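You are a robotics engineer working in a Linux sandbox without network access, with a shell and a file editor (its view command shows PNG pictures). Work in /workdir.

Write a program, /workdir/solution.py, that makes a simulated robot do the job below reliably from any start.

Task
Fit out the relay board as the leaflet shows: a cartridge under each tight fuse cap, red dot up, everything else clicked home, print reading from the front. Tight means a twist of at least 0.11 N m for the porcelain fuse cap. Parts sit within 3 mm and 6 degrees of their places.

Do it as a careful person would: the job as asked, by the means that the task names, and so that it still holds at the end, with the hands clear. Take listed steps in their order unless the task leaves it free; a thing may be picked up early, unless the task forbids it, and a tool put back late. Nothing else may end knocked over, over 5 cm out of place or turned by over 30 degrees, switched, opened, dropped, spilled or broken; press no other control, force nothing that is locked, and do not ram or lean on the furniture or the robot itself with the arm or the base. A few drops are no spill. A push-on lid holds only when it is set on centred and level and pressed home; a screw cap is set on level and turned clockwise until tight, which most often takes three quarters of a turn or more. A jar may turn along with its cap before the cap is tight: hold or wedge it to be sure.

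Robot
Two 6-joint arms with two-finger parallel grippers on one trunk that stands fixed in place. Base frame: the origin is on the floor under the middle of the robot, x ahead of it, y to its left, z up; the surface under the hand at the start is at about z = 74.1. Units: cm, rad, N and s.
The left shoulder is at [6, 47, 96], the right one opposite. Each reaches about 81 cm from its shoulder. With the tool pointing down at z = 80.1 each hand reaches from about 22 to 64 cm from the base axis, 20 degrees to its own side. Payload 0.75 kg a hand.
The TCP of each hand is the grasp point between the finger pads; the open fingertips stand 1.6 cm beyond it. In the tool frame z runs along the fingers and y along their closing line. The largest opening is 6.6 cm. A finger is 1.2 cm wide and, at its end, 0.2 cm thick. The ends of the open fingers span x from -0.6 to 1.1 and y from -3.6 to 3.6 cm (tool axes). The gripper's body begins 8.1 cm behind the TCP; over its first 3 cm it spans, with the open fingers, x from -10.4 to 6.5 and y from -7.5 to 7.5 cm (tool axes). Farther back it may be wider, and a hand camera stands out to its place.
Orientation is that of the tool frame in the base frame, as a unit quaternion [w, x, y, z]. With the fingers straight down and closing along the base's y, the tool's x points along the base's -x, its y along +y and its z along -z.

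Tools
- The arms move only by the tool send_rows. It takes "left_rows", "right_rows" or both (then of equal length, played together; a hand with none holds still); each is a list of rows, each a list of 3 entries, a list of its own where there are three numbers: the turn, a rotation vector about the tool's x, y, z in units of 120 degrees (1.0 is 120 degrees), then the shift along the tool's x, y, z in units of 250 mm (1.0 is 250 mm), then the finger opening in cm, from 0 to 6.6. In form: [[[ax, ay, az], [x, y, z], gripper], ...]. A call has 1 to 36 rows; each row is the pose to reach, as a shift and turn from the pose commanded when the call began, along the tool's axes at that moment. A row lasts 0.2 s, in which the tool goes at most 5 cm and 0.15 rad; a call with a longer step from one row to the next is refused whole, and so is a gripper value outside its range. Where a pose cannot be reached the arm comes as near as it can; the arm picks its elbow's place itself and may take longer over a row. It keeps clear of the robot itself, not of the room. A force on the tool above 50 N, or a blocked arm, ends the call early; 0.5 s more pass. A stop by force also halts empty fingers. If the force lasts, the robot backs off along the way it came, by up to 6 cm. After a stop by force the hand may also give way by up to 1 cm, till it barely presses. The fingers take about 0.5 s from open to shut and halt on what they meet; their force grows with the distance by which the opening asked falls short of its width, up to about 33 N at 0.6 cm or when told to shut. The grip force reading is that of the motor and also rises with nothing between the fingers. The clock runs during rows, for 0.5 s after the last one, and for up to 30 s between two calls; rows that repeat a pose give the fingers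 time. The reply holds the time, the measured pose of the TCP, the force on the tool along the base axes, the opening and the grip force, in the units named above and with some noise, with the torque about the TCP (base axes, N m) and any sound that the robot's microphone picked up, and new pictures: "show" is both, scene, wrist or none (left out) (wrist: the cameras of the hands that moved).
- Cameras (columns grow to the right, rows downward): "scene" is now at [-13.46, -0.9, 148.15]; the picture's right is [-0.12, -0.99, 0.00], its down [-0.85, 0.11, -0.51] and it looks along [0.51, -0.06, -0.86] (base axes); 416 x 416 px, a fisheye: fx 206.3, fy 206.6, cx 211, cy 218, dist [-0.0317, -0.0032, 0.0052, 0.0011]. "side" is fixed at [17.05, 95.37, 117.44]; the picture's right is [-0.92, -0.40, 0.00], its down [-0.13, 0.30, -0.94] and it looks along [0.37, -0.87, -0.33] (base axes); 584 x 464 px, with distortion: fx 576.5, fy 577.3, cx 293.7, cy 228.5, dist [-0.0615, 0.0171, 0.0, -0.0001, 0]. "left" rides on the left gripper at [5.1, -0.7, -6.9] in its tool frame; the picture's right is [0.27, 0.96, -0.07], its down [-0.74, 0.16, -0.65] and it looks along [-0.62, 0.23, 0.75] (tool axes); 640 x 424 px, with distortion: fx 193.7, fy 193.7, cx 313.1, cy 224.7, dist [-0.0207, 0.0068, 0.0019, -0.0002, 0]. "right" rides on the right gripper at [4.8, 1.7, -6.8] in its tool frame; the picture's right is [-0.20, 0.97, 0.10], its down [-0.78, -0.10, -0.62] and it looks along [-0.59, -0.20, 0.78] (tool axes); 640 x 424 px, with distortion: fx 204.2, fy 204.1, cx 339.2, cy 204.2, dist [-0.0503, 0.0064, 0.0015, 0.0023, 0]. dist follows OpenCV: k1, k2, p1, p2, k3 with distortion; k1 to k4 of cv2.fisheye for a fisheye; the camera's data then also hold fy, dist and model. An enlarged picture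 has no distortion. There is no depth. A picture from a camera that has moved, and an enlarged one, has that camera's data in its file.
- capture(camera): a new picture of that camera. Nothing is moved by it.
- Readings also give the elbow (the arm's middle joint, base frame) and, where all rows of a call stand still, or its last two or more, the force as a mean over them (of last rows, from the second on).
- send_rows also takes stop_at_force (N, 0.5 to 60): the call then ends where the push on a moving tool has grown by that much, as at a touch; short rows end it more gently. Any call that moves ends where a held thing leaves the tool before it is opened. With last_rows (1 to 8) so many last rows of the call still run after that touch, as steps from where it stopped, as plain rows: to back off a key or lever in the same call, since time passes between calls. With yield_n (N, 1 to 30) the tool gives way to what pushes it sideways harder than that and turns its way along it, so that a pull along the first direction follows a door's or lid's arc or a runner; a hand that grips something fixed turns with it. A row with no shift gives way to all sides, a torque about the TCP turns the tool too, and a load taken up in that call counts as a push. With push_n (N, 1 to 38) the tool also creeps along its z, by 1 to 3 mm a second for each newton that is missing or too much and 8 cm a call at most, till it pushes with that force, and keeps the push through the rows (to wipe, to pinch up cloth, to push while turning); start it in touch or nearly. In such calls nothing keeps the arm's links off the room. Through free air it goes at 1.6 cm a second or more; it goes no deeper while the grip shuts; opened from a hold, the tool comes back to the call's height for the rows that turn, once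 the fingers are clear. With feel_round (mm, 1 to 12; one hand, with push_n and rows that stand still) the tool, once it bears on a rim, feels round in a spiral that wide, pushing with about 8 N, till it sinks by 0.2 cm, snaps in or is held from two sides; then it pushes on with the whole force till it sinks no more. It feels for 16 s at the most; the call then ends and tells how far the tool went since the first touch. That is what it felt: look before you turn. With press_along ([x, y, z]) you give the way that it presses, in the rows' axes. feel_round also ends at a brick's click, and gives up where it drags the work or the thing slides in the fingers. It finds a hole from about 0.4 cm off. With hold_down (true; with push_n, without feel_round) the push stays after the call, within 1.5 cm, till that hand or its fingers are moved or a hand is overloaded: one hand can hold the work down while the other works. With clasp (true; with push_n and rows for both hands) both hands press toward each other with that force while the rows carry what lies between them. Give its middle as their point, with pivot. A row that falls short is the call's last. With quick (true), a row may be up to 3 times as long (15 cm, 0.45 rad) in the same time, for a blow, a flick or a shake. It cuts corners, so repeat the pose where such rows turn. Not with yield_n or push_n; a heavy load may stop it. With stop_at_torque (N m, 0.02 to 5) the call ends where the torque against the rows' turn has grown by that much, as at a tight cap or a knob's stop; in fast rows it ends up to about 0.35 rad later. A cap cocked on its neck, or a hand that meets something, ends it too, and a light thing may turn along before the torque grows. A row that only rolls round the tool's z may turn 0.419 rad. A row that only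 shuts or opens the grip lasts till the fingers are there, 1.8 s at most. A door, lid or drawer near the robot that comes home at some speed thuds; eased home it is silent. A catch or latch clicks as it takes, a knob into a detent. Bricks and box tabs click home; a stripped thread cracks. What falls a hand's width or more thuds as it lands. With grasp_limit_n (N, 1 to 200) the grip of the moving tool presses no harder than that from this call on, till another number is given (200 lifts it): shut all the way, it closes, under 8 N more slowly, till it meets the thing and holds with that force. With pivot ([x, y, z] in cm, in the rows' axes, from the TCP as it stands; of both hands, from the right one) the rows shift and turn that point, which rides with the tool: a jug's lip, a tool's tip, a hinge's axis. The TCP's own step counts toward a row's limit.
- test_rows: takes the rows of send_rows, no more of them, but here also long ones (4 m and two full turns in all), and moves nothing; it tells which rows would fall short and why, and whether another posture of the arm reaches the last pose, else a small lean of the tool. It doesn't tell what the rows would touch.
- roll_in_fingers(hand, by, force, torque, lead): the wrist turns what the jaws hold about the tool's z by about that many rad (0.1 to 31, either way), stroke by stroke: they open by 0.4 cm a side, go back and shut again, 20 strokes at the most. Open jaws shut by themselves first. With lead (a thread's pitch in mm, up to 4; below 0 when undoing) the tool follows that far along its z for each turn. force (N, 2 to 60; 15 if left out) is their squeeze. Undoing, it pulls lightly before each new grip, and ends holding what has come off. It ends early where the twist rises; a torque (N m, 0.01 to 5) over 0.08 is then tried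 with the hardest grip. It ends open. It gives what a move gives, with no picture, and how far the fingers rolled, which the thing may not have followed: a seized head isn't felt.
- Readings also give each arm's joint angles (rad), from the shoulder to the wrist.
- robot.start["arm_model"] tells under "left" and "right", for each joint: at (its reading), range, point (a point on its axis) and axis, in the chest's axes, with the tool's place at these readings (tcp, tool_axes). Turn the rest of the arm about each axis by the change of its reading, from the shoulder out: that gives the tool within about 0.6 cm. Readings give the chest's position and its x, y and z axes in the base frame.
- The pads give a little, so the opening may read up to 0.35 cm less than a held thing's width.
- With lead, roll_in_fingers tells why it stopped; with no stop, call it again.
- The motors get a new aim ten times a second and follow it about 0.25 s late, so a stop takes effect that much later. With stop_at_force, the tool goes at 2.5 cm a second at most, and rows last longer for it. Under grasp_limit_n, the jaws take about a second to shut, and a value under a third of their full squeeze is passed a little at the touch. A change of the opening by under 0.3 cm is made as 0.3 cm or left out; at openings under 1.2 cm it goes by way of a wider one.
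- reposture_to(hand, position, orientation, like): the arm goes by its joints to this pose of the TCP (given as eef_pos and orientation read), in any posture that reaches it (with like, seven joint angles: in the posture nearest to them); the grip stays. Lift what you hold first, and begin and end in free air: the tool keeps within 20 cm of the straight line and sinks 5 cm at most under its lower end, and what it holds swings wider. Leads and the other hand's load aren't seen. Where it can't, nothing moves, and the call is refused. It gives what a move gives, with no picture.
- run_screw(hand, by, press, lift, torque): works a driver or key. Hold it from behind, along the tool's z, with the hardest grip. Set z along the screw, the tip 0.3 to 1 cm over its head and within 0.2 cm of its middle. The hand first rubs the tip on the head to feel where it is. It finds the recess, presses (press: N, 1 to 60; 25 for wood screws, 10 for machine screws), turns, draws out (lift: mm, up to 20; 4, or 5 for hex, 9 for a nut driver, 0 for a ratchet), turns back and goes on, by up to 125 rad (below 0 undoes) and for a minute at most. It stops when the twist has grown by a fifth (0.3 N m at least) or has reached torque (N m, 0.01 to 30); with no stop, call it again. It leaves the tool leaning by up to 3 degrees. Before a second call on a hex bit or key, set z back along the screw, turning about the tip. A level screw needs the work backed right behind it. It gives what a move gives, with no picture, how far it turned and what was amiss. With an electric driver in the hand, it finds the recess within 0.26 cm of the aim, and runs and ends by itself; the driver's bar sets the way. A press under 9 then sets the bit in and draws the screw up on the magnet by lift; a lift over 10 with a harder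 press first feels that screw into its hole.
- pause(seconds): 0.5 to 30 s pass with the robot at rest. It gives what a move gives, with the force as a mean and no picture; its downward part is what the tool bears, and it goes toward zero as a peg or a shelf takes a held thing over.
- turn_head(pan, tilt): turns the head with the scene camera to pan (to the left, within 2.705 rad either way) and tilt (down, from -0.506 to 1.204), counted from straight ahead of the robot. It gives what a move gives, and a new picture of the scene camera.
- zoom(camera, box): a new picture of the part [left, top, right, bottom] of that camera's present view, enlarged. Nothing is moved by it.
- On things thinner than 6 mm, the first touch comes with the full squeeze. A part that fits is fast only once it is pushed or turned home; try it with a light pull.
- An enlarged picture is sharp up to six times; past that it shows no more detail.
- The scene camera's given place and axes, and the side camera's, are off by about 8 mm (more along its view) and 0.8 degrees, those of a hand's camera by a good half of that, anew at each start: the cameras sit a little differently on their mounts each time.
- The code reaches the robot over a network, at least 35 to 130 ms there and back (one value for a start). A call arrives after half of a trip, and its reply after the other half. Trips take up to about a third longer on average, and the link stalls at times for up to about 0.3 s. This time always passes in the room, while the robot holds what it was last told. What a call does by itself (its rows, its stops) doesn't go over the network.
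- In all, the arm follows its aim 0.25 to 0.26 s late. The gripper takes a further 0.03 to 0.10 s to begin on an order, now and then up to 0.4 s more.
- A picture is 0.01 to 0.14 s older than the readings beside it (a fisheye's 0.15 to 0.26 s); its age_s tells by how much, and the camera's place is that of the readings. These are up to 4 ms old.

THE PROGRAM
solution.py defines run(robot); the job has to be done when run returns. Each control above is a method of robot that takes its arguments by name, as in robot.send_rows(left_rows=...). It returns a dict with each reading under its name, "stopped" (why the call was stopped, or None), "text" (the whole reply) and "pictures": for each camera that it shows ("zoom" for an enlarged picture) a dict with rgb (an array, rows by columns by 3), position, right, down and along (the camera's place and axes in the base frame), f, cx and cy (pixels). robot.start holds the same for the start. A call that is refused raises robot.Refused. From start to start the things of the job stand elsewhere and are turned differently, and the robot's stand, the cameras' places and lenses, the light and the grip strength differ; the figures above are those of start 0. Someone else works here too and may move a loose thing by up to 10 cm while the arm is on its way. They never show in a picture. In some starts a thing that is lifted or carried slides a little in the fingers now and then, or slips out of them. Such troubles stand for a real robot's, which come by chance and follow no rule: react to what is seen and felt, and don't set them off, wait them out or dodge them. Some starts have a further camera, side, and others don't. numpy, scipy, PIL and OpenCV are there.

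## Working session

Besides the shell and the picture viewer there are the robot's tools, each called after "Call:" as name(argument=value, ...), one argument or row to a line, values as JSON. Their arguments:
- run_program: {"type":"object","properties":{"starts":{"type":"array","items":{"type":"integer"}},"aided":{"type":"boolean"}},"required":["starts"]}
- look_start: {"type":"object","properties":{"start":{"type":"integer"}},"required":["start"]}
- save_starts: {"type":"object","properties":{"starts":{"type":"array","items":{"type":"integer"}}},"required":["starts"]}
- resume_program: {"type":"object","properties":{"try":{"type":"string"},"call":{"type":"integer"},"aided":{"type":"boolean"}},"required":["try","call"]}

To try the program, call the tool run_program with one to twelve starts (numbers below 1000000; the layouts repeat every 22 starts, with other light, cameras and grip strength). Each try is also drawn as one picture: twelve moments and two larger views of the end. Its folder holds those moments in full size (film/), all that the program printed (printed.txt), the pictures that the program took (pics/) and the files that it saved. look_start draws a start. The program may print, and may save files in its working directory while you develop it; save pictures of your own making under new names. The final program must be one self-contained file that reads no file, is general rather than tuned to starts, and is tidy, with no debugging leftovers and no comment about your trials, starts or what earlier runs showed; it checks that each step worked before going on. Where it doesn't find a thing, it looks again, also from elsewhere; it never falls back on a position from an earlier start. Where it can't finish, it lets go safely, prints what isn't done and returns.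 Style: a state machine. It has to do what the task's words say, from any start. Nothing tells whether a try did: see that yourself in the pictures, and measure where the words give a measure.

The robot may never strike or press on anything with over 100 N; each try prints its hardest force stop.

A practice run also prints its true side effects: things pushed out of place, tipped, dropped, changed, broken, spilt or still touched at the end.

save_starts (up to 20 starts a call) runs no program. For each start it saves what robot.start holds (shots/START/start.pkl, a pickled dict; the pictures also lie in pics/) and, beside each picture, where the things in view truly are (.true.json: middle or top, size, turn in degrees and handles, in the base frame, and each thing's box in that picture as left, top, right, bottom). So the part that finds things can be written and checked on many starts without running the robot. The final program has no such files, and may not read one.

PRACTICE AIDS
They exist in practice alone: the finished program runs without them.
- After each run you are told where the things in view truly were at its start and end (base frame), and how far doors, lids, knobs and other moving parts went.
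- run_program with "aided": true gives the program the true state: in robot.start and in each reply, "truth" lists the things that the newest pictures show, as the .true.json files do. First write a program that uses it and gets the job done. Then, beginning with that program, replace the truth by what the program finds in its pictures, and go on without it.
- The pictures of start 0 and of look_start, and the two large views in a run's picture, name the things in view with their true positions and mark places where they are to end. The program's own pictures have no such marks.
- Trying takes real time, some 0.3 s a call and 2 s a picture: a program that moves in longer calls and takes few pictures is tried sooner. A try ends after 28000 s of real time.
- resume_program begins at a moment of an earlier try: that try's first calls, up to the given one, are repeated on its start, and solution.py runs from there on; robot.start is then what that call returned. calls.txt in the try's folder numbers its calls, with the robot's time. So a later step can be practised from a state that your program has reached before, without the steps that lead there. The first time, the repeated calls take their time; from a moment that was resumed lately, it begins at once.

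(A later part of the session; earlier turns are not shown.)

Call:
run_program(
  starts=[22,23,24,25,26,28,29,30],
)

```text
start 22: the program ran to its end; ended at 1511 s after 872 calls; force stops 0; side effects: none; picture: runs/025_start22/film.png
truly, at the start (base frame, cm): fuse cartridge middle [49.7, 31.5, 76.6], turned -73.0 degrees; fuse cartridge middle [53.9, 37.4, 76.6], turned -49.0 degrees; fuse cartridge middle [61.7, 40.8, 76.6], turned -74.0 degrees; porcelain fuse cap middle [63.2, 28.1, 76.1], turned -111.0 degrees; porcelain fuse cap middle [62.6, 36.0, 76.1], turned -44.0 degrees; porcelain fuse cap middle [71.0, 44.4, 76.1], turned 8.0 degrees; blue plug-in relay middle [34.2, 33.4, 76.1], turned 161.0 degrees; orange plug-in relay middle [34.6, 24.7, 76.1], turned 131.0 degrees; orange plug-in relay middle [48.6, 26.8, 76.1], turned -108.0 degrees; blue plug-in relay middle [35.0, 40.8, 76.1], turned 3.0 degrees; plug-in timer middle [37.0, -12.6, 77.4], turned -120.0 degrees; plug-in timer middle [42.8, -22.4, 77.4], turned -146.0 degrees; auxiliary contact block middle [46.6, -14.9, 75.9], turned -91.0 degrees; green terminal block middle [39.7, 36.3, 75.6], turned 134.0 degrees; orange terminal block middle [42.5, 25.3, 75.6], turned 172.0 degrees; duct cover middle [57.5, -16.5, 74.7], turned -71.0 degrees
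truly, at the end (base frame, cm): fuse cartridge middle [60.2, 14.3, 78.7], turned -118.0 degrees; fuse cartridge middle [60.3, 8.2, 78.6], turned -154.0 degrees; fuse cartridge middle [60.1, 20.3, 78.6], turned -105.0 degrees; porcelain fuse cap middle [60.2, 14.3, 79.7], turned 113.0 degrees; porcelain fuse cap middle [60.3, 8.2, 79.7], turned 73.0 degrees; porcelain fuse cap middle [60.2, 20.3, 79.7], turned 172.0 degrees; blue plug-in relay middle [51.8, 3.9, 78.4], turned -89.0 degrees; orange plug-in relay middle [51.7, 14.8, 78.4], turned -89.0 degrees; orange plug-in relay middle [51.7, 9.4, 78.4], turned -89.0 degrees; blue plug-in relay middle [51.6, 20.2, 78.4], turned -89.0 degrees; plug-in timer middle [60.4, -5.4, 79.7], turned -89.0 degrees; plug-in timer middle [51.9, -5.5, 79.7], turned -89.0 degrees; auxiliary contact block middle [60.4, 1.7, 83.4], turned -90.0 degrees; green terminal block middle [41.5, 15.0, 77.2], turned -89.0 degrees; orange terminal block middle [41.7, -0.1, 77.2], turned -89.0 degrees; duct cover middle [45.5, 14.6, 77.8], turned 91.0 degrees
The relay board is fitted out.

start 23: the program ran to its end; ended at 2989 s after 1501 calls; force stops 2, the hardest at 55 N; side effects: none; picture: runs/025_start23/film.png
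truly, at the start (base frame, cm): fuse cartridge middle [51.2, 30.6, 76.7], turned -87.0 degrees; fuse cartridge middle [45.7, 37.0, 76.7], turned -74.0 degrees; fuse cartridge middle [50.3, 47.7, 76.7], turned -82.0 degrees; porcelain fuse cap middle [58.5, 31.5, 76.2], turned -91.0 degrees; porcelain fuse cap middle [57.3, 37.5, 76.2], turned -33.0 degrees; porcelain fuse cap middle [65.0, 42.4, 76.2], turned -27.0 degrees; blue plug-in relay middle [36.7, -8.5, 76.2], turned 115.0 degrees; orange plug-in relay middle [30.7, 23.9, 76.2], turned -56.0 degrees; orange plug-in relay middle [44.0, 32.7, 76.2], turned -59.0 degrees; blue plug-in relay middle [35.8, 27.2, 76.2], turned -73.0 degrees; plug-in timer middle [35.0, 33.0, 77.6], turned 82.0 degrees; plug-in timer middle [41.9, -21.2, 77.6], turned -73.0 degrees; auxiliary contact block middle [36.1, 45.6, 75.9], turned -56.0 degrees; green terminal block middle [38.9, 39.7, 75.6], turned -107.0 degrees; orange terminal block middle [48.9, -9.0, 75.6], turned -171.0 degrees; duct cover middle [54.6, -22.3, 74.7], turned -64.0 degrees
truly, at the end (base frame, cm): fuse cartridge middle [58.4, 17.7, 78.8], turned -108.0 degrees; fuse cartridge middle [58.9, 11.3, 78.8], turned -174.0 degrees; fuse cartridge middle [57.8, 24.0, 78.8], turned -151.0 degrees; porcelain fuse cap middle [58.4, 17.6, 79.9], turned 6.0 degrees; porcelain fuse cap middle [57.8, 24.0, 79.9], turned 98.0 degrees; porcelain fuse cap middle [58.9, 11.3, 79.9], turned 140.0 degrees; blue plug-in relay middle [48.9, 23.3, 78.5], turned -85.0 degrees; orange plug-in relay middle [26.2, 27.6, 75.1], turned -62.0 degrees; orange plug-in relay middle [49.4, 17.6, 78.5], turned -85.0 degrees; blue plug-in relay middle [39.5, 34.5, 75.1], turned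 -85.0 degrees; plug-in timer middle [33.4, 28.0, 76.1], turned -57.0 degrees; plug-in timer middle [60.1, -2.9, 79.9], turned -85.0 degrees; auxiliary contact block middle [59.5, 4.5, 83.8], turned -85.0 degrees; green terminal block middle [38.9, 39.7, 75.6], turned -106.0 degrees; orange terminal block middle [40.0, 1.2, 77.3], turned -85.0 degrees; duct cover middle [42.9, 16.9, 78.0], turned -85.0 degrees
Not done: timer 1 of 2.
Not done: blue relay 2 of 2.
Not done: orange relay 2 of 2.
Not done: green terminal block 1 of 1.

start 24: the program ran to its end; ended at 1477 s after 963 calls; force stops 0; side effects: none; picture: runs/025_start24/film.png
truly, at the start (base frame, cm): fuse cartridge middle [54.3, 31.1, 75.7], turned -74.0 degrees; fuse cartridge middle [44.4, 28.5, 75.7], turned -66.0 degrees; fuse cartridge middle [59.0, 42.9, 75.7], turned -86.0 degrees; porcelain fuse cap middle [62.5, 30.0, 75.3], turned -88.0 degrees; porcelain fuse cap middle [67.6, 38.2, 75.3], turned -62.0 degrees; porcelain fuse cap middle [63.5, 48.0, 75.3], turned 27.0 degrees; blue plug-in relay middle [36.3, 27.2, 75.3], turned -152.0 degrees; orange plug-in relay middle [48.2, 30.5, 75.3], turned 107.0 degrees; orange plug-in relay middle [29.6, 25.9, 75.3], turned -93.0 degrees; blue plug-in relay middle [34.1, 31.1, 75.3], turned 80.0 degrees; plug-in timer middle [34.4, -9.7, 76.5], turned -103.0 degrees; plug-in timer middle [36.6, -26.8, 76.5], turned -129.0 degrees; auxiliary contact block middle [41.5, -13.8, 75.0], turned -86.0 degrees; green terminal block middle [39.3, 40.3, 74.8], turned -78.0 degrees; orange terminal block middle [44.7, 41.4, 74.8], turned -88.0 degrees; duct cover middle [57.0, -21.5, 73.9], turned -80.0 degrees
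truly, at the end (base frame, cm): fuse cartridge middle [58.3, 16.2, 77.6], turned -101.0 degrees; fuse cartridge middle [58.1, 21.8, 77.6], turned -122.0 degrees; fuse cartridge middle [58.7, 10.6, 77.6], turned -154.0 degrees; porcelain fuse cap middle [58.1, 21.8, 78.6], turned -62.0 degrees; porcelain fuse cap middle [58.6, 10.6, 78.6], turned -63.0 degrees; porcelain fuse cap middle [58.3, 16.2, 78.6], turned -18.0 degrees; blue plug-in relay middle [50.1, 21.5, 77.3], turned -87.0 degrees; orange plug-in relay middle [50.4, 16.4, 77.3], turned -87.0 degrees; orange plug-in relay middle [50.6, 11.4, 77.3], turned -87.0 degrees; blue plug-in relay middle [50.9, 6.3, 77.3], turned -87.0 degrees; plug-in timer middle [51.3, -2.4, 78.6], turned -87.0 degrees; plug-in timer middle [59.3, -2.1, 78.6], turned -87.0 degrees; auxiliary contact block middle [58.9, 4.5, 82.0], turned -87.0 degrees; green terminal block middle [40.9, 16.3, 76.3], turned -87.0 degrees; orange terminal block middle [41.6, 2.2, 76.3], turned -87.0 degrees; duct cover middle [44.7, 16.0, 76.8], turned 93.0 degrees
Not done: duct cover 2 of 2.

start 25: the program ran to its end; ended at 1373 s after 973 calls; force stops 0; side effects: none; picture: runs/025_start25/film.png
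truly, at the start (base frame, cm): fuse cartridge middle [49.3, 33.9, 75.9], turned -99.0 degrees; fuse cartridge middle [55.5, 28.7, 75.9], turned -87.0 degrees; fuse cartridge middle [58.9, 46.5, 75.9], turned -43.0 degrees; porcelain fuse cap middle [62.7, 31.0, 75.5], turned -82.0 degrees; porcelain fuse cap middle [71.3, 37.7, 75.5], turned -52.0 degrees; porcelain fuse cap middle [49.8, 49.2, 75.5], turned -1.0 degrees; blue plug-in relay middle [40.0, 24.3, 75.5], turned -76.0 degrees; orange plug-in relay middle [28.8, 34.5, 75.5], turned -86.0 degrees; orange plug-in relay middle [48.0, 27.9, 75.5], turned -78.0 degrees; blue plug-in relay middle [58.4, 40.2, 75.5], turned -66.0 degrees; plug-in timer middle [32.7, -15.7, 76.7], turned -61.0 degrees; plug-in timer middle [35.1, -22.0, 76.7], turned -100.0 degrees; auxiliary contact block middle [54.9, -16.5, 75.3], turned -78.0 degrees; green terminal block middle [29.6, 39.8, 75.0], turned -81.0 degrees; orange terminal block middle [39.4, 41.4, 75.0], turned -129.0 degrees; duct cover middle [63.4, -21.8, 74.1], turned -78.0 degrees
truly, at the end (base frame, cm): fuse cartridge middle [60.2, 10.2, 77.8], turned -167.0 degrees; fuse cartridge middle [59.7, 15.9, 77.8], turned -125.0 degrees; fuse cartridge middle [59.1, 21.6, 77.8], turned -68.0 degrees; porcelain fuse cap middle [59.7, 15.9, 78.8], turned 108.0 degrees; porcelain fuse cap middle [59.1, 21.6, 78.8], turned 158.0 degrees; porcelain fuse cap middle [60.2, 10.2, 78.8], turned 149.0 degrees; blue plug-in relay middle [52.5, 5.5, 77.6], turned -85.0 degrees; orange plug-in relay middle [52.0, 10.6, 77.6], turned -85.0 degrees; orange plug-in relay middle [51.5, 15.7, 77.6], turned -85.0 degrees; blue plug-in relay middle [51.1, 20.8, 77.6],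 turned -85.0 degrees; plug-in timer middle [53.4, -3.3, 78.8], turned -84.0 degrees; plug-in timer middle [61.4, -2.6, 78.8], turned -84.0 degrees; auxiliary contact block middle [60.8, 4.0, 82.3], turned -84.0 degrees; green terminal block middle [41.9, 15.2, 76.5], turned -85.0 degrees; orange terminal block middle [43.3, 0.9, 76.5], turned -85.0 degrees; duct cover middle [45.8, 15.0, 77.1], turned -85.0 degrees
Not done: duct cover 2 of 2.

start 26: the program ran to its end; ended at 1459 s after 892 calls; force stops 0; side effects: none; picture: runs/025_start26/film.png
truly, at the start (base frame, cm): fuse cartridge middle [53.7, 26.7, 75.9], turned -97.0 degrees; fuse cartridge middle [56.5, 34.1, 75.9], turned -111.0 degrees; fuse cartridge middle [41.9, 44.5, 75.9], turned -112.0 degrees; porcelain fuse cap middle [60.0, 28.7, 75.4], turned -100.0 degrees; porcelain fuse cap middle [60.9, 35.7, 75.4], turned -68.0 degrees; porcelain fuse cap middle [61.3, 44.7, 75.4], turned -35.0 degrees; blue plug-in relay middle [37.1, 34.3, 75.4], turned -119.0 degrees; orange plug-in relay middle [31.3, 15.0, 75.4], turned -81.0 degrees; orange plug-in relay middle [40.1, 26.9, 75.4], turned -129.0 degrees; blue plug-in relay middle [45.1, 34.6, 75.4], turned -89.0 degrees; plug-in timer middle [42.8, -15.1, 76.8], turned -80.0 degrees; plug-in timer middle [47.5, -26.1, 76.8], turned -80.0 degrees; auxiliary contact block middle [50.4, -16.5, 75.2], turned -127.0 degrees; green terminal block middle [49.9, 28.3, 74.9], turned -105.0 degrees; orange terminal block middle [47.5, 43.1, 74.9], turned -85.0 degrees; duct cover middle [58.3, -23.9, 74.0], turned -81.0 degrees
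truly, at the end (base frame, cm): fuse cartridge middle [59.4, 20.8, 78.0], turned -141.0 degrees; fuse cartridge middle [59.5, 8.7, 78.0], turned -170.0 degrees; fuse cartridge middle [59.5, 14.8, 77.9], turned 175.0 degrees; porcelain fuse cap middle [59.4, 20.8, 79.0], turned -93.0 degrees; porcelain fuse cap middle [59.6, 8.7, 79.0], turned 1.0 degrees; porcelain fuse cap middle [59.5, 14.8, 79.0], turned -47.0 degrees; blue plug-in relay middle [51.0, 4.3, 77.7], turned -89.0 degrees; orange plug-in relay middle [50.8, 15.3, 77.7], turned -89.0 degrees; orange plug-in relay middle [50.9, 9.8, 77.7], turned -89.0 degrees; blue plug-in relay middle [50.7, 20.7, 77.7], turned -89.0 degrees; plug-in timer middle [59.8, -5.0, 79.0], turned -90.0 degrees; plug-in timer middle [51.2, -5.2, 79.0], turned -89.0 degrees; auxiliary contact block middle [59.7, 2.1, 82.7], turned -88.0 degrees; green terminal block middle [40.6, 15.4, 76.5], turned -89.0 degrees; orange terminal block middle [40.9, 0.2, 76.5], turned -89.0 degrees; duct cover middle [44.7, 15.0, 77.1], turned 91.0 degrees
The relay board is fitted out.

start 28: the program ran to its end; ended at 1674 s after 962 calls; force stops 0; side effects: none; picture: runs/025_start28/film.png
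truly, at the start (base frame, cm): fuse cartridge middle [45.0, 27.2, 76.6], turned -82.0 degrees; fuse cartridge middle [55.7, 27.1, 76.6], turned -78.0 degrees; fuse cartridge middle [51.5, 46.5, 76.6], turned -54.0 degrees; porcelain fuse cap middle [68.5, 25.9, 76.1], turned -89.0 degrees; porcelain fuse cap middle [59.8, 34.5, 76.1], turned -69.0 degrees; porcelain fuse cap middle [70.8, 35.1, 76.1], turned -15.0 degrees; blue plug-in relay middle [30.1, 21.8, 76.1], turned -117.0 degrees; orange plug-in relay middle [39.2, 31.0, 76.1], turned -78.0 degrees; orange plug-in relay middle [51.0, 27.6, 76.1], turned -79.0 degrees; blue plug-in relay middle [51.5, 36.8, 76.1], turned -71.0 degrees; plug-in timer middle [32.2, -6.9, 77.5], turned -61.0 degrees; plug-in timer middle [36.0, -26.7, 77.5], turned -76.0 degrees; auxiliary contact block middle [46.2, -20.3, 75.9], turned -123.0 degrees; green terminal block middle [34.6, 32.9, 75.5], turned -94.0 degrees; orange terminal block middle [41.6, 39.5, 75.5], turned -120.0 degrees; duct cover middle [57.8, -17.5, 74.6], turned -71.0 degrees
truly, at the end (base frame, cm): fuse cartridge middle [60.8, 9.6, 78.7], turned 175.0 degrees; fuse cartridge middle [60.0, 22.2, 78.8], turned -104.0 degrees; fuse cartridge middle [60.4, 15.9, 78.7], turned -126.0 degrees; porcelain fuse cap middle [60.0, 22.2, 79.8], turned 177.0 degrees; porcelain fuse cap middle [60.8, 9.6, 79.8], turned 105.0 degrees; porcelain fuse cap middle [60.4, 15.9, 79.8], turned -112.0 degrees; blue plug-in relay middle [51.1, 21.7, 78.4], turned -86.0 degrees; orange plug-in relay middle [51.4, 16.0, 78.4], turned -86.0 degrees; orange plug-in relay middle [51.8, 10.3, 78.5], turned -86.0 degrees; blue plug-in relay middle [52.2, 4.7, 78.5],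 turned -86.0 degrees; plug-in timer middle [61.7, -4.6, 79.8], turned -86.0 degrees; plug-in timer middle [52.8, -5.2, 79.8], turned -86.0 degrees; auxiliary contact block middle [61.3, 2.8, 83.7], turned -86.0 degrees; green terminal block middle [40.8, 15.7, 77.3], turned -86.0 degrees; orange terminal block middle [41.8, -0.1, 77.3], turned -86.0 degrees; duct cover middle [45.0, 15.5, 77.9], turned -86.0 degrees
Not done: duct cover 2 of 2.

start 29: the program ran to its end; ended at 1522 s after 906 calls; force stops 0; side effects: none; picture: runs/025_start29/film.png
truly, at the start (base frame, cm): fuse cartridge middle [54.5, 25.3, 75.8], turned -106.0 degrees; fuse cartridge middle [55.3, 30.7, 75.8], turned -114.0 degrees; fuse cartridge middle [46.8, 32.4, 75.8], turned -96.0 degrees; porcelain fuse cap middle [63.4, 23.5, 75.4], turned -90.0 degrees; porcelain fuse cap middle [63.1, 31.2, 75.4], turned -78.0 degrees; porcelain fuse cap middle [64.5, 41.3, 75.4], turned -36.0 degrees; blue plug-in relay middle [31.3, 20.2, 75.4], turned -76.0 degrees; orange plug-in relay middle [32.5, 30.3, 75.4], turned -95.0 degrees; orange plug-in relay middle [40.3, 24.0, 75.4], turned -76.0 degrees; blue plug-in relay middle [47.4, 26.1, 75.4], turned -120.0 degrees; plug-in timer middle [31.4, -15.9, 76.7], turned -70.0 degrees; plug-in timer middle [39.0, -31.9, 76.7], turned -72.0 degrees; auxiliary contact block middle [47.4, -19.6, 75.1], turned -107.0 degrees; green terminal block middle [43.7, 41.5, 74.8], turned -50.0 degrees; orange terminal block middle [54.3, 36.5, 74.8], turned -119.0 degrees; duct cover middle [58.4, -27.3, 73.9], turned -67.0 degrees
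truly, at the end (base frame, cm): fuse cartridge middle [60.0, 16.8, 77.9], turned -136.0 degrees; fuse cartridge middle [60.0, 4.4, 77.9], turned 141.0 degrees; fuse cartridge middle [60.0, 10.6, 77.9], turned -158.0 degrees; porcelain fuse cap middle [60.0, 10.6, 79.0], turned 148.0 degrees; porcelain fuse cap middle [60.0, 4.4, 79.0], turned 77.0 degrees; porcelain fuse cap middle [60.0, 16.8, 79.0], turned 139.0 degrees; blue plug-in relay middle [51.1, 0.1, 77.7], turned -90.0 degrees; orange plug-in relay middle [51.2, 11.3, 77.7], turned -90.0 degrees; orange plug-in relay middle [51.1, 5.7, 77.7], turned -90.0 degrees; blue plug-in relay middle [51.2, 16.9, 77.7], turned -90.0 degrees; plug-in timer middle [59.9, -9.7, 79.0], turned -90.0 degrees; plug-in timer middle [51.0, -9.6, 79.0], turned -90.0 degrees; auxiliary contact block middle [59.9, -2.4, 82.8], turned -90.0 degrees; green terminal block middle [40.6, 11.8, 76.5], turned -90.0 degrees; orange terminal block middle [40.6, -3.9, 76.5], turned -91.0 degrees; duct cover middle [44.8, 11.2, 77.1], turned -90.0 degrees
The relay board is fitted out.

start 30: the program ran to its end; ended at 1579 s after 908 calls; force stops 0; side effects: none; picture: runs/025_start30/film.png
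truly, at the start (base frame, cm): fuse cartridge middle [50.9, 19.2, 76.1], turned -60.0 degrees; fuse cartridge middle [56.2, 19.3, 76.1], turned -103.0 degrees; fuse cartridge middle [45.1, 38.7, 76.1], turned -123.0 degrees; porcelain fuse cap middle [63.4, 19.8, 75.6], turned -83.0 degrees; porcelain fuse cap middle [62.1, 26.0, 75.6], turned -78.0 degrees; porcelain fuse cap middle [68.5, 36.4, 75.6], turned -33.0 degrees; blue plug-in relay middle [56.2, 41.4, 75.6], turned 168.0 degrees; orange plug-in relay middle [48.8, 29.7, 75.6], turned -85.0 degrees; orange plug-in relay middle [48.2, -27.6, 75.6], turned 69.0 degrees; blue plug-in relay middle [34.1, 21.1, 75.6], turned -107.0 degrees; plug-in timer middle [32.8, -8.0, 76.9], turned -84.0 degrees; plug-in timer middle [37.8, 27.2, 76.9], turned -2.0 degrees; auxiliary contact block middle [47.6, -17.7, 75.4], turned -98.0 degrees; green terminal block middle [46.5, 24.9, 75.1], turned 22.0 degrees; orange terminal block middle [32.2, 16.4, 75.1], turned 12.0 degrees; duct cover middle [56.9, -32.8, 74.2], turned -91.0 degrees
truly, at the end (base frame, cm): fuse cartridge middle [60.0, 8.0, 78.1], turned -137.0 degrees; fuse cartridge middle [60.3, 13.9, 78.1], turned -136.0 degrees; fuse cartridge middle [59.6, 2.1, 78.1], turned 145.0 degrees; porcelain fuse cap middle [60.0, 8.0, 79.1], turned -3.0 degrees; porcelain fuse cap middle [59.6, 2.0, 79.1], turned -88.0 degrees; porcelain fuse cap middle [60.3, 13.9, 79.1], turned -1.0 degrees; blue plug-in relay middle [51.0, -1.6, 77.8], turned -93.0 degrees; orange plug-in relay middle [51.6, 9.1, 77.8], turned -93.0 degrees; orange plug-in relay middle [51.3, 3.8, 77.8], turned -93.0 degrees; blue plug-in relay middle [51.9, 14.4, 77.8], turned -93.0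 degrees; plug-in timer middle [58.9, -11.3, 79.1], turned -93.0 degrees; plug-in timer middle [50.4, -10.9, 79.1], turned -93.0 degrees; auxiliary contact block middle [59.3, -4.4, 82.7], turned -94.0 degrees; green terminal block middle [41.6, 10.0, 76.7], turned -93.0 degrees; orange terminal block middle [40.8, -4.8, 76.7], turned -94.0 degrees; duct cover middle [45.5, 9.3, 77.3], turned -93.0 degrees
The relay board is fitted out.
```

```bash
cd /workdir; cp -r src tmp/src_025; python dev/sum.py 025 14
```

```text
025_start22 #872 t1510 r1408 report ok 17 surv 3 insp 21 drag 2 set_ 2 alig 17
     #788 align duct cover fit right | hold [-2.0 -0.0 -3.7 -0.1 0.1 -0.1] 0.25 0.80 w 
     #852 carry orange terminal block fit left | hold [0.1 -0.4 -5.1 0.2 -0.1 -0.1] 0.17 0.86 w 2
025_start23 #1501 t2989 r2932 report ok 13 surv 21 insp 32 drag 1 set_ 5 alig 22 put_ 2 sear 3
     #676 carry timer stage left | SETBACK stopped in row 11 (left hand): the held thing left the tool; the commanded pose is now the measured one
     #680 survey timer stage left | missing [('timer', 1), ('blue relay', 1), ('orange relay', 1)]
     #701 survey timer stage left | missing [('blue relay', 1), ('orange relay', 1)]
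     #804 survey blue relay fit left | missing [('blue relay', 1)]
     #900 survey orange relay fit left | missing [('blue relay', 1)]
     #988 survey duct cover drag right | missing [('blue relay', 1)]
     #1035 take green terminal block fit left | SETBACK the hand does not get to its place
     #1060 survey green terminal block fit left | missing [('blue relay', 1)]
     #1226 take green terminal block fit left | SETBACK stopped in row 1 (left hand): the force on the tool passed its limit at 55 N (the readings are from after the st
025_start24 #963 t1477 r1389 report ok 16 surv 14 insp 31 set_ 2 alig 16
     #438 carry contact block fit left | SETBACK stopped in row 5 (left hand): the held thing left the tool; the commanded pose is now the measured one
     #769 inspect duct cover drag right | SETBACK a pose is out of reach
025_start25 #973 t1373 r1321 report ok 16 surv 14 insp 32 drag 1 set_ 3 alig 16
     #472 carry timer stage right | hold [0.2 2.0 -3.8 1.2 -0.0 0.2] 0.43 0.73 w 3.7
     #778 inspect duct cover drag right | SETBACK a pose is out of reach
025_start26 #892 t1458 r1356 report ok 17 surv 3 insp 21 drag 1 set_ 2 alig 17
     #360 inspect fuse cap fit left | seen 0.13 [-7.5 -18.7 -0.0 -0.0 -0.0 0.0] lean 0
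025_start28 #962 t1674 r1500 report ok 16 surv 5 insp 24 drag 2 set_ 4 alig 21 put_ 1
     #869 press duct cover fit right | #875 send_rows: heard: pop
     #877 verify duct cover fit right | VERDICT duct cover BAD [-0.03 -0.29  1.03  0.06  0.04 -0.09] 0.85 True
025_start29 #906 t1522 r1397 report ok 17 surv 3 insp 20 drag 1 set_ 1 alig 17
     #635 inspect orange relay fit left | seen -0.43 [2.6 -24.7 3.0 -29.6 -0.5 58.7] lean 
025_start30 #908 t1579 r1454 report ok 17 surv 3 insp 21 drag 1 set_ 2 alig 17
     #374 inspect fuse cap fit left | seen 0.46 [26.3 16.4 7.3 17.9 -19.3 -0.4] lean 2
```

```bash
cd /workdir && dev/lg.sh 025_start28 770 925 150; echo; dev/lg.sh 025_start24 755 790; echo; dev/lg.sh 025_start25 765 795
```

```text
#771 inspect duct cover fit right cost 3.71 tilt 15 [ 55.72 -26. ]
 seen 1.82 [-0.1 -2.5 -0.0 0.0 -0.0 0.3] lean 0
#773 take
#784 carry
 hold [0.1 -0.3 0.0 -0.0 -0.3 0.2] 0.73 0.80 w 3.19 3.26
#786 align
 bring 2.23 at 2.31 [-1.26 0.31] F [1.6 0.6 1.5]
 hold [0.0 -0.1 0.2 -0.0 -0.2 0.2] 0.82 0.84 w 3.19 3.26
 board [-0.2 -0.4 0.3 0.2 0.2 -0.0] 0.70
#803 insert
#805 press
 push 8 h 0.08 [-0.51 -0.88 0.89 -0.03 0.43 -0.62] F [ 4.09 5.56 12.04]
 push 15 h 0.06 [-0.56 -0.81 0.2 -0.11 0.57 -0.73] F [ 6.54 8.08 19.15]
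 push 22 h 0.05 [-0.55 -0.7 0.1 -0.1 0.56 -0.72] F [ 2.76 4.79 23.91]
 push 29 h 0.04 [-0.69 -0.69 0.1 -0.04 0.68 -0.88] F [ 8.26 9.74 32.92]
 push 35 h -0.01 [-0.73 -0.69 0.5 -0.03 0.8 -1.11] F [ 7.35 9.03 44.61]
 push 0 h 0.09 [ 0.11 -1.04 -0.99 -0.21 0.37 -0.79] F [0.03 0.06 0.55]
#811 align
 bring 2.23 at 2.12 [ 0.29 -0.22] F [ 6.1 6.9 -1. ]
 hold [0.0 -0.2 0.1 0.1 -0.4 -0.4] 0.83 0.83 w 3.19 3.26
 board [-0.4 -0.7 0.2 0.1 0.2 -0.0] 0.69
#819 insert
#821 press
 push 8 h 0.37 [ 0.39 0.53 4.81 0.04 -0.18 -0.03] F [5.5 6.86 4.26]
 push 15 h 0.14 [ 0.08 0.04 2.29 0.05 0.17 -0.08] F [ 5.77 7.36 16.16]
 push 22 h 0.11 [-0.01 0.15 0.29 0.07 0.45 -0.22] F [ 2.39 4.04 20.97]
 push 29 h 0.09 [-0.25 0.26 0.2 0.12 0.56 -0.25] F [ 5.7 8.66 30.07]
 push 35 h 0.05 [-0.44 0.3 0.39 0.26 0.83 -0.42] F [ 7.19 9.22 35.09]
 push 0 h 0.23 [ 0.2 0.49 -1.78 0.22 0.12 -0.06] F [-1.32 -1.49 -0.07]
#827 align
 bring 2.23 at 2.05 [-0.47 -0.02] F [2.5 3. 0.8]
 hold [0.1 0.5 0.0 0.0 -0.6 -0.2] 0.84 0.79 w 3.19 3.26
 board [-0.3 -0.3 0.1 0.1 0.2 -0.0] 0.69
#830 insert
#832 press
 push 8 h 0.07 [-0.06 0.38 7. 0.16 0.06 0.13] F [7.18 8.41 6.26]
 push 15 h 0.03 [-0.35 0.19 0.4 0.21 0.34 -0.06] F [ 3.9 5.36 16.93]
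 push 22 h 0.02 [-0.29 0.06 0.1 0.13 0.46 -0.2 ] F [ 5.07 7.23 27.61]
 push 29 h 0.01 [-0.29 0.07 0.1 0.15 0.48 -0.21] F [ 3.89 5.53 31.95]
 push 35 h -0.00 [-0.42 0.17 0.1 0.16 0.55 -0.21] F [ 4.71 7.31 42.56]
 push 0 h 0.27 [-0.27 -0.14 -2.69 0.14 0.12 -0.24] F [-3.58 -3.54 -0.63]
#838 align
#838 put_aside
#838 carry
 hold [0.2 0.2 0.1 0.0 -0.5 -0.0] 0.71 0.69 w 3.19 3.26
#840 set_down
 bring 0.80 at 0.97 [-0.46 -1.07] F [-0.8 0.9 1.5]
 hold [-0.0 -0.2 0.4 -0.0 0.3 0.2] 0.90 0.89 w 3.19 3.26
 push 1 h 0.11 [ 0.15 0.64 -0. 0.02 -0.12 -0.15] F [-0.48 -0.56 2.06]
#844 release
#846 inspect duct cover fit right cost 3.71 tilt 15 [ 32. -18.]
 seen 1.81 [-1.0 -0.7 0.0 -0.0 0.0 0.3] lean 0
#849 take
#853 carry
 hold [-0.0 0.2 0.7 -0.1 0.1 0.2] 0.72 0.72 w 3.19 3.26
#855 align
 bring 2.23 at 2.28 [ 0.09 -0.26] F [0.5 0.7 1.3]
 hold [-0.0 -0.5 0.4 -0.0 0.1 0.0] 0.82 0.81 w 3.19 3.26
 board [-0.3 -0.6 0.4 0.1 0.2 0.0] 0.67
#867 insert
#869 press
 push 8 h 0.07 [-0.59 -0.99 0.89 -0.19 0.24 -0.09] F [ 2.78 3.24 13.66]
 push 15 h 0.06 [-0.37 -0.67 0.1 -0.13 0.18 -0.1 ] F [ 1.91 1.85 20.06]
 push 22 h 0.05 [-0.19 -0.48 0.1 -0.13 0.25 -0.3 ] F [ 2.42 2.89 27.53]
 push 29 h 0.05 [-0.3 -0.48 -0. -0.14 0.26 -0.29] F [ 5.92 6.72 31.86]
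 #874 send_rows: heard: snap
 push 35 h -0.05 [-0.78 -0.52 0.99 0.03 0.77 -0.62] F [ 7.59 9.12 41.22]
 #875 send_rows: heard: pop
 push 0 h 0.38 [-0.67 -1.1 -4.29 -0.17 0.18 -0.19] F [-2.52 -2.11 0.87]
#875 release
#877 verify
 board [-0.3 -0.3 0.2 0.1 0.2 -0.0] 0.75
 VERDICT duct cover BAD [-0.03 -0.29 1.03 0.06 0.04 -0.09] 0.85 True
#880 inspect duct cover fit left cost 0.19 tilt 25 [45.88 -0.19]
 seen 1.10 [0.1 7.3 1.7 29.1 14.9 -1.2] lean 33
#883 survey
 missing []
#894 survey
 missing []
#904 inspect green terminal block fit left cost 0.86 tilt 0 [34.45 33.11]
 seen 1.68 [-0.1 1.3 0.0 -0.0 0.0 0.4] lean 0
#906 take
#910 carry
 hold [-0.0 0.1 -0.4 -0.3 -0.0 0.1] 0.85 0.86 w 4.18 4.27
#912 align
 bring 1.76 at 1.73 [-0.4 0.47] F [ 0.4 -0.2 0.9]
 hold [0.3 -0.3 -0.1 -0.1 0.0 0.0] 0.85 0.84 w 4.18 4.27
 board [-0.0 0.3 -0.1 -0.1 -0.1 0.0] 0.64
#916 insert
#917 press
 push 8 h 0.09 [ 0.33 -0.2 2.02 -0.03 -0.13 0.03] F [ 2.39 -2.26 7.63]
 push 15 h 0.05 [ 0.23 -0.16 0.41 -0.01 -0.09 0.03] F [ 1.1 -0.85 18.6 ]
 #920 send_rows: heard: snap
 push 22 h -0.05 [-0.22 0.06 1. -0. 0.02 -0.01] F [ 3.51 -3.36 22. ]
 push 29 h -0.13 [-0.47 0.3 0.81 0.18 0.18 -0.05] F [ 4.54 -3.87 35.07]
 push 0 h -0.06 [-0.06 -0.09 -0.71 0.07 0.1 -0.01] F [-0.95 -0.14 0.06]
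#922 release
#924 verify
 board [-0.0 0.6 -0.2 -0.1 0.0 0.0] 0.65
 VERDICT green terminal block ok [ 0.03 -0.22 0.5 -0.19 0.08 -0.01] 0.81 True

#759 insert
#761 press
 #762 send_rows: heard: snap
 push 8 h 0.00 [-0.21 0.4 1.19 -0. 0.28 0.21] F [ 4.13 -3.38 12.7 ]
 push 15 h -0.01 [-0.3 0.42 0.09 0.07 0.24 0.23] F [ 2.84 -2.44 21.41]
 push 0 h 0.00 [-0.2 0.52 -0.1 0.07 0.24 0.24] F [ 0.94 -0.88 3.62]
#764 release
#766 verify
 board [0.3 0.7 -0.8 -0.2 -0.1 0.0] 0.69
 VERDICT duct cover ok [-0.04 0.04 -0.45 -0.09 -0.45 -0.3 ] 0.64 True
#769 inspect duct cover drag right cost 21.34 tilt 44 [ 69.6 -18.28]
SETBACK a pose is out of reach
#770 recover
#771 survey
 missing []
#781 inspect duct cover drag right cost 21.27 tilt 44 [ 69.55 -18.31]
SETBACK a pose is out of reach
#781 recover
#782 survey
 missing []

#766 insert
#768 press
 push 8 h 0.23 [-1.18 -0.12 0.5 0.21 0.13 -0.41] F [ 1.22 -0.95 13.78]
 push 15 h 0.19 [-1. -0.3 0.4 0.29 0.23 -0.29] F [ 2.75 -2.12 19.9 ]
 #771 send_rows: heard: snap
 push 22 h 0.14 [-1. -0.28 0.51 0.35 0.24 -0.34] F [ 4.21 -3.22 22.78]
 push 29 h 0.12 [-1.01 -0.19 0.2 0.32 0.27 -0.29] F [ 3.8 -2.51 27.75]
 push 0 h 0.17 [-1.07 -0.58 -0.52 0.04 0.09 -0.35] F [-2.45 1.8 -0.48]
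#773 release
#775 verify
 board [1.0 0.7 -0.1 -0.0 -0.2 0.0] 0.72
 VERDICT duct cover ok [ 0.02 0.11 -1.13 -0.62 -0.77 -0.54] 0.65 True
#778 inspect duct cover drag right cost 22.72 tilt 46 [ 68.34 -14.63]
SETBACK a pose is out of reach
#779 recover
#780 survey
 missing []
#790 inspect duct cover drag right cost 22.75 tilt 46 [ 68.32 -14.68]
SETBACK a pose is out of reach
#790 recover
#791 survey
 missing []
```

```bash
cd /workdir && cat > tmp/q1.py <<'E'
import re,glob,sys,collections,numpy as np
R=collections.defaultdict(list);C=collections.defaultdict(list)
for d in sorted(glob.glob(f'runs/{sys.argv[1]}*')):
    cur='';last=None;snap=False
    for l in open(d+'/log.txt'):
        if l.startswith('#') and 'inspect' in l: cur=' '.join(l.split('cost')[0].split()[4:-2]).split()[-1]+(' '+l.split('cost')[0].split()[-1] if 'cover' in l else '');cur='aux' if 'contact' in l else cur
        m=re.match(r'  push (\d+) h (\S+) \[(.*?)\] F \[(.*?)\]',l)
        if 'snap' in l: snap=True
        if m:
            f=int(m.group(1));e=np.array(m.group(3).split(),float);F=np.array(m.group(4).split(),float)
            if f==0: R[last].append((-e[2],F[2]))
            if snap: C[cur].append('%d'%F[2]);snap=False
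            last=f
for f in sorted(R): a=np.array(R[f]);print(f,len(a),'rise',np.percentile(a[:,0],[0,50,80,95,100]).round(1),'F',np.percentile(a[:,1],[0,20,50,80,100]).round(1))
for k in C: print(k,*C[k])
E
python tmp/q1.py 025; sed -n 873,879p runs/025_start28/calls.txt | cut -c1-300
cat > tmp/q2.py <<'E'
import sys;sys.path.insert(0,'dev')
from lib import *
for run,n in (('025_start24',769),('025_start25',778)):
    S,j=job_at(run,n);print(j.state);m=j.move;a=m.grasp.arm;T=m.part.place@m.grasp.pose
    R=S.JOINT_RANGE.copy();S.JOINT_RANGE[:]*=[[9],[9]];S.JOINT_RANGE[0,[2,4]]=-1
    for P in (T,T@S.shift(z=-5.5),*[S.shift(z=z)@T@S.shift(z=-5.5) for z in (5,10,15,20)]): print(P[:3,3],np.linalg.norm(a.wrist(P)).round(1),a.backward(a.within_reach(P)))
E
python tmp/q2.py; python -c "
import pickle;s=pickle.load(open('/workdir/shots/0/start.pkl','rb'));print([j['range'] for j in s['arm_model']['right']['joints']] if 'joints' in s['arm_model']['right'] else s['arm_model']['right'])"
```

```text
15 25 rise [-0.2  0.1  0.7  2.7  4.2] F [-7.6 -0.9  0.2  1.9  5.1]
22 29 rise [-1.   0.3  0.7  0.9  1.3] F [-5.9 -4.4 -1.5  0.8  4.2]
29 35 rise [-0.6  0.   0.7  0.9  1.4] F [-8.8 -4.4 -1.5  1.1  5.4]
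35 20 rise [-0.5  0.1  1.2  2.8  4.3] F [-4.9 -3.3 -1.   0.9  5.3]
aux 23 23 28 17 21 21 18 25
timer 16 14 14 21 14 13 21 12 14 17 17 24 24 5 16
relay 25 29 24 20 13 12 24 26 31 21 19 29 24 20 19 15 20 29 24 20 14 14 20 25 25 28 26 20 24 24
cover left 28 23 12 22 10 22 19
cover right 29 23 13 41 20 26 34
block 24 21 26 26 24 18 17 19 18 22 17 16 16 21 20
873 1559.5 s send_rows
874 1561.2 s send_rows
875 1562.8 s send_rows
876 1564.3 s send_rows
877 1566.2 s send_rows
878 1567.7 s send_rows
879 1567.8 s zoom
inspect
[ 71.17 -17.57  75.96] 57.9 [ 0.42  1.17  0.8   0.03  0.38 -0.06]
[ 67.69 -19.15  79.92] 53.8 [ 0.42  0.93  1.15  0.03  0.26 -0.06]
[ 67.69 -19.15  84.92] 53.9 [ 0.42  0.84  1.15  0.03  0.36 -0.06]
[ 67.69 -19.15  89.92] 54.4 [ 0.42  0.77  1.11  0.03  0.47 -0.06]
[ 67.69 -19.15  94.92] 55.4 [ 0.42  0.72  1.03  0.03  0.6  -0.06]
[ 67.69 -19.15  99.92] 56.8 [ 0.42  0.69  0.91  0.03  0.74 -0.05]
inspect
[ 69.74 -13.9   76.15] 57.8 [ 0.48  1.17  0.81  0.02  0.34 -0.04]
[ 66.23 -15.73  79.97] 53.5 [ 0.48  0.93  1.17  0.03  0.22 -0.05]
[ 66.23 -15.73  84.97] 53.6 [ 0.48  0.84  1.17  0.03  0.31 -0.04]
[ 66.23 -15.73  89.97] 54.1 [ 0.48  0.76  1.13  0.02  0.43 -0.04]
[ 66.23 -15.73  94.97] 55.0 [ 0.48  0.71  1.06  0.02  0.55 -0.04]
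[ 66.23 -15.73  99.97] 56.4 [ 0.48  0.68  0.95  0.02  0.7  -0.03]
{'at': [1.00042, 0.7477, 0.0, 0.67771, 0.00157, 1.73608, 0.99484], 'range': [[-3.05433, 3.05433], [-1.81514, 1.22173], [0.0, 0.0], [0.03491, 3.10669], [-3.05433, 3.05433], [-1.8326, 2.19911], [-3.05433, 3.05433]], 'point': [[6.0, -47.0, -4.8], [6.0, -47.0, 0.0], [6.0, -47.0, 0.0], [19.37, -26.16, 17.95], [30.06, -9.5, 20.85], [35.4, -1.17, 22.3], [35.27, -1.34, 11.83]], 'axis': [[0.0, 0.0, 1.0], [-0.8417, 0.5399, 0.0], [0.0, 0.0, 0.0], [-0.8417, 0.5399, 0.0], [0.5342, 0.8328, 0.145], [-0.8418, 0.5397, 0.0016], [-0.012, -0.0158, -0.9998]], 'slides': [False, False, False, False, False, False, False], 'tcp': [35.17, -1.49, 2.33], 'tool_axes': [[-0.9999, -0.0049, 0.0113], [-0.0051, 0.9999, -0.0157], [-0.0112, -0.0158, -0.9998]]}
```

```bash
cd /workdir && cat > tmp/q1.py <<'E'
import re,glob,sys,collections,numpy as np
for d in sorted(glob.glob(f'runs/{sys.argv[1]}*'))[:int(sys.argv[2])]:
    out=[];row=[]
    for l in open(d+'/log.txt'):
        if l.startswith('#') and 'inspect' in l: w=l.split('cost')[0].split();cur=w[-3][:3]+w[-1][0].upper()
        m=re.match(r'  bring .* F \[(.*?)\]',l)
        if m: row=['%s %.0f|'%(cur,float(m.group(1).split()[2]))]
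        m=re.match(r'  push (\d+) h (\S+) \[(.*?)\] F \[(.*?)\]',l)
        if m:
            f=int(m.group(1));e=np.array(m.group(3).split(),float);F=np.array(m.group(4).split(),float);row.append('%.0f'%(F[2]-f))
            if f==0: out.append(' '.join(row)+(' R%.1f'%-e[2] if e[2]<-1.2 else ''))
    print(d[-2:],*out,sep='; ')
E
python tmp/q1.py 025 8
```

```text
22; carL 2| -1 5 -0; carL 1| -1 5 1; carL 1| -2 4 -1; bloL -2| 5 6 1 2 5; timR -3| 2 1 0 -2 R1.3; timR -2| 1 -0 2 -5; relL 1| 5 4 1 -3 -2 -1; relL 0| 1 5 2 0 1 -2 -5; relL -3| 5 4 3 1 -4; relL 1| 4 4 -1 0 -6; covL 1| 7 6 5 -1 -5 -2; covR 1| 6 4 2 1 -2 2 R1.3; bloL 2| 4 4 2 1 -9; bloL -3| 5 5 -1 1 2
23; carL 2| 1 3 -1; carL 1| 3 5 0; carL 1| -1 6 -0 R1.9; bloL 0| 5 3 1 8 5; timR 1| 0 -1 -1 -4; relL 1| 1 -1 2 -4; relL 1| 0 -3 2 -4; covL 2| 8 7 1 0 -1; covR 1| 3 2 2 2 -1; bloR 1| -1 6 3 -3 -4 5
24; carL -3| -1 2 5; carL 1| 0 3 4; carL 1| 2 4 2; bloL 1| 6 6 7 1 4; timR -4| 5 4 -0 3 0 R1.4; timR -2| 4 -0 8 1; relL 1| 1 2 -0 0 -5 -2 -1; relL 2| 2 4 1 -3 10 -3; relL 1| 4 4 1 3 8 2; relL 1| 3 2 -0 0 4; covL 1| 5 6 4; bloL 1| 1 3 2 -2 2 -2; bloL 1| 3 5 3 7 -2
25; carL 1| 3 7 1 R4.2; carL 2| 3 2 -0; carL 0| 4 5 -0 R2.9; bloL -3| 4 2 2 -4; timR 0| 2 1 -2 1 -2; timR 1| 0 3 2 -1 2 -1; relL 1| 3 3 -3 8 1; relL 1| 2 3 3 1 0 2 -1; relL 0| 5 3 3 9 -4; relL -2| 4 3 -1 4 -3; covL 1| 6 5 1 -1 -0; bloL 1| -1 4 5 2; bloL 1| 4 2 3 -4
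26; carL 1| -2 0 8 -3; carL 2| 0 9 -1 R2.0; carL 0| -4 5 -3; bloL 1| 4 4 -0 0 -4; timR -2| -1 -3 -3 -0; timR -2| -1 -1 7 -5; relL 1| 1 1 -2 3 3; relL -3| 1 1 2 -5; relL 0| 5 2 -2 -2 3; relL 1| 1 3 -1 -3 -6 -3; covL 1| 3 8 1; covR 1| 5 4 -8; bloL 0| -5 3 -3 -2 -9; bloL 1| 4 3 5 -1
28; carL 0| -0 5 6 0; carL -1| -2 6 -2; carL 1| -0 5 -1; bloL 1| 3 7 6 0; timR -3| 2 2 3 0; timR -1| 3 2 2 4; relL 2| 1 -1 2 6 -4; relL 2| 2 -0 -1 5 -3; relL 1| 1 -0 4 -6; relL 1| 1 -0 1 -5; covL 1| 7 4 0 6 -2; covR 2| 4 4 2 4 10 1; covR -1| -4 1 -1 1 0 -0 R1.8; covR 1| -2 2 6 3 8 -1 R2.7; covR 1| 6 5 6 3 6 1 R4.3; bloL 1| -0 4 0 6 0; bloL 0| 4 3 4 -5
29; carL 0| 1 5 2; carL -1| -2 4 0; carL 1| 3 5 1; bloR -2| 5 4 7 -4; timR -4| 5 4 2 -1 0; timR -1| 4 3 3 4 -4; relL 0| -0 1 -1 -4 -1; relL 1| 2 3 2 1 -4 -3 0; relL 1| 3 2 3 -3 -1 -5; relL 1| 5 1 3 -1 0 -2; covL 2| 2 4 8 3; covR -2| -5 7 6 8 1; bloL -3| 1 1 -1 2; bloL 1| 4 2 5 4
30; carL -3| -2 2 2; carL 0| -2 6 4 1; carL 1| -2 8 2; bloR -3| 6 3 3 -0 -2; timR -3| -3 5 0; timR 0| -1 1 5 -0; relL 0| 2 4 3 4 -2 7 -5; relL -3| 5 3 -1 2 -1; relL 0| 3 2 3 1 -5; relL 1| 3 3 3 5 -0; covR -2| 6 6 5 7 -6; covR 2| 1 4 2 5 2 1; bloL 0| -3 -0 3 -1 2 -4; bloL 1| 2 3 -1 7 -5
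```

```bash
cd /workdir && cat > tmp/q3.py <<'E'
import sys;sys.path.insert(0,'dev')
from lib import *
for d in sorted(glob.glob(f'runs/{sys.argv[1]}*')):
    cur=''
    for l in open(d+'/log.txt'):
        if l.startswith('#') and 'inspect' in l: cur=l
        if l.startswith('#') and ' press' in l and sys.argv[2] in cur:
            S,j=job_at(d[5:],int(l.split()[0][1:]));a=j.arm;b=j.bench;T=j.tool_for(0);ob=b.obstacles(j.move.part);P=S.apply(T,S.finger_points(round(a.width,1)))
            D=ob.distances(P);i=np.unravel_index(D.argmin(),D.shape);B=np.linalg.inv(b.board)
            print(d[-2:],l.split()[0],*cur.split()[7:12],'pad',S.apply(B@T,S.PAD)/b.scale,'clear %.2f'%D.min(),S.apply(B,P[i[1]])/b.scale,'body %.1f'%ob.clearance(S.apply(T,S.body_points(a))),'str %.1f'%np.linalg.norm(a.wrist(T)))
E
python tmp/q3.py 025 "cover fit right"
```

```text
22 #799 right cost 3.13 tilt 10 pad [ 7.3  -6.58  3.61] clear 0.40 [ 6.74 -8.24  2.81] body 3.0 str 58.2
23 #1022 right cost 1.51 tilt 25 pad [ 7.49 -6.57  3.12] clear 0.41 [ 6.77 -8.24  2.52] body 3.0 str 56.0
26 #814 right cost 4.19 tilt 20 pad [ 6.   -6.59  3.2 ] clear 0.45 [ 5.3  -8.29  2.51] body 2.6 str 57.7
28 #805 right cost 3.71 tilt 15 pad [ 7.59 -6.59  3.07] clear 0.43 [10.11 -2.7   6.66] body 2.8 str 58.1
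28 #821 right cost 3.71 tilt 15 pad [ 7.6  -6.59  3.05] clear 0.44 [ 7.93 -8.27  2.09] body 2.9 str 58.2
28 #832 right cost 3.71 tilt 15 pad [ 7.59 -6.59  3.03] clear 0.43 [ 7.94 -8.26  2.08] body 2.9 str 58.3
28 #869 right cost 3.71 tilt 15 pad [ 7.57 -6.57  3.2 ] clear 0.42 [ 6.96 -8.25  2.49] body 2.9 str 58.0
29 #842 right cost 1.15 tilt 5 pad [ 7.26 -6.57  2.98] clear 0.39 [ 6.78 -8.23  2.17] body 3.0 str 56.5
30 #774 right cost 5.32 tilt 40 pad [-6.24 -6.58  3.14] clear 0.40 [-7.16 -8.26  2.72] body 1.2 str 57.3
30 #828 right cost 1.24 tilt 5 pad [ 7.55 -6.6   3.07] clear 0.42 [ 7.06 -4.92  2.19] body 3.0 str 55.9
```

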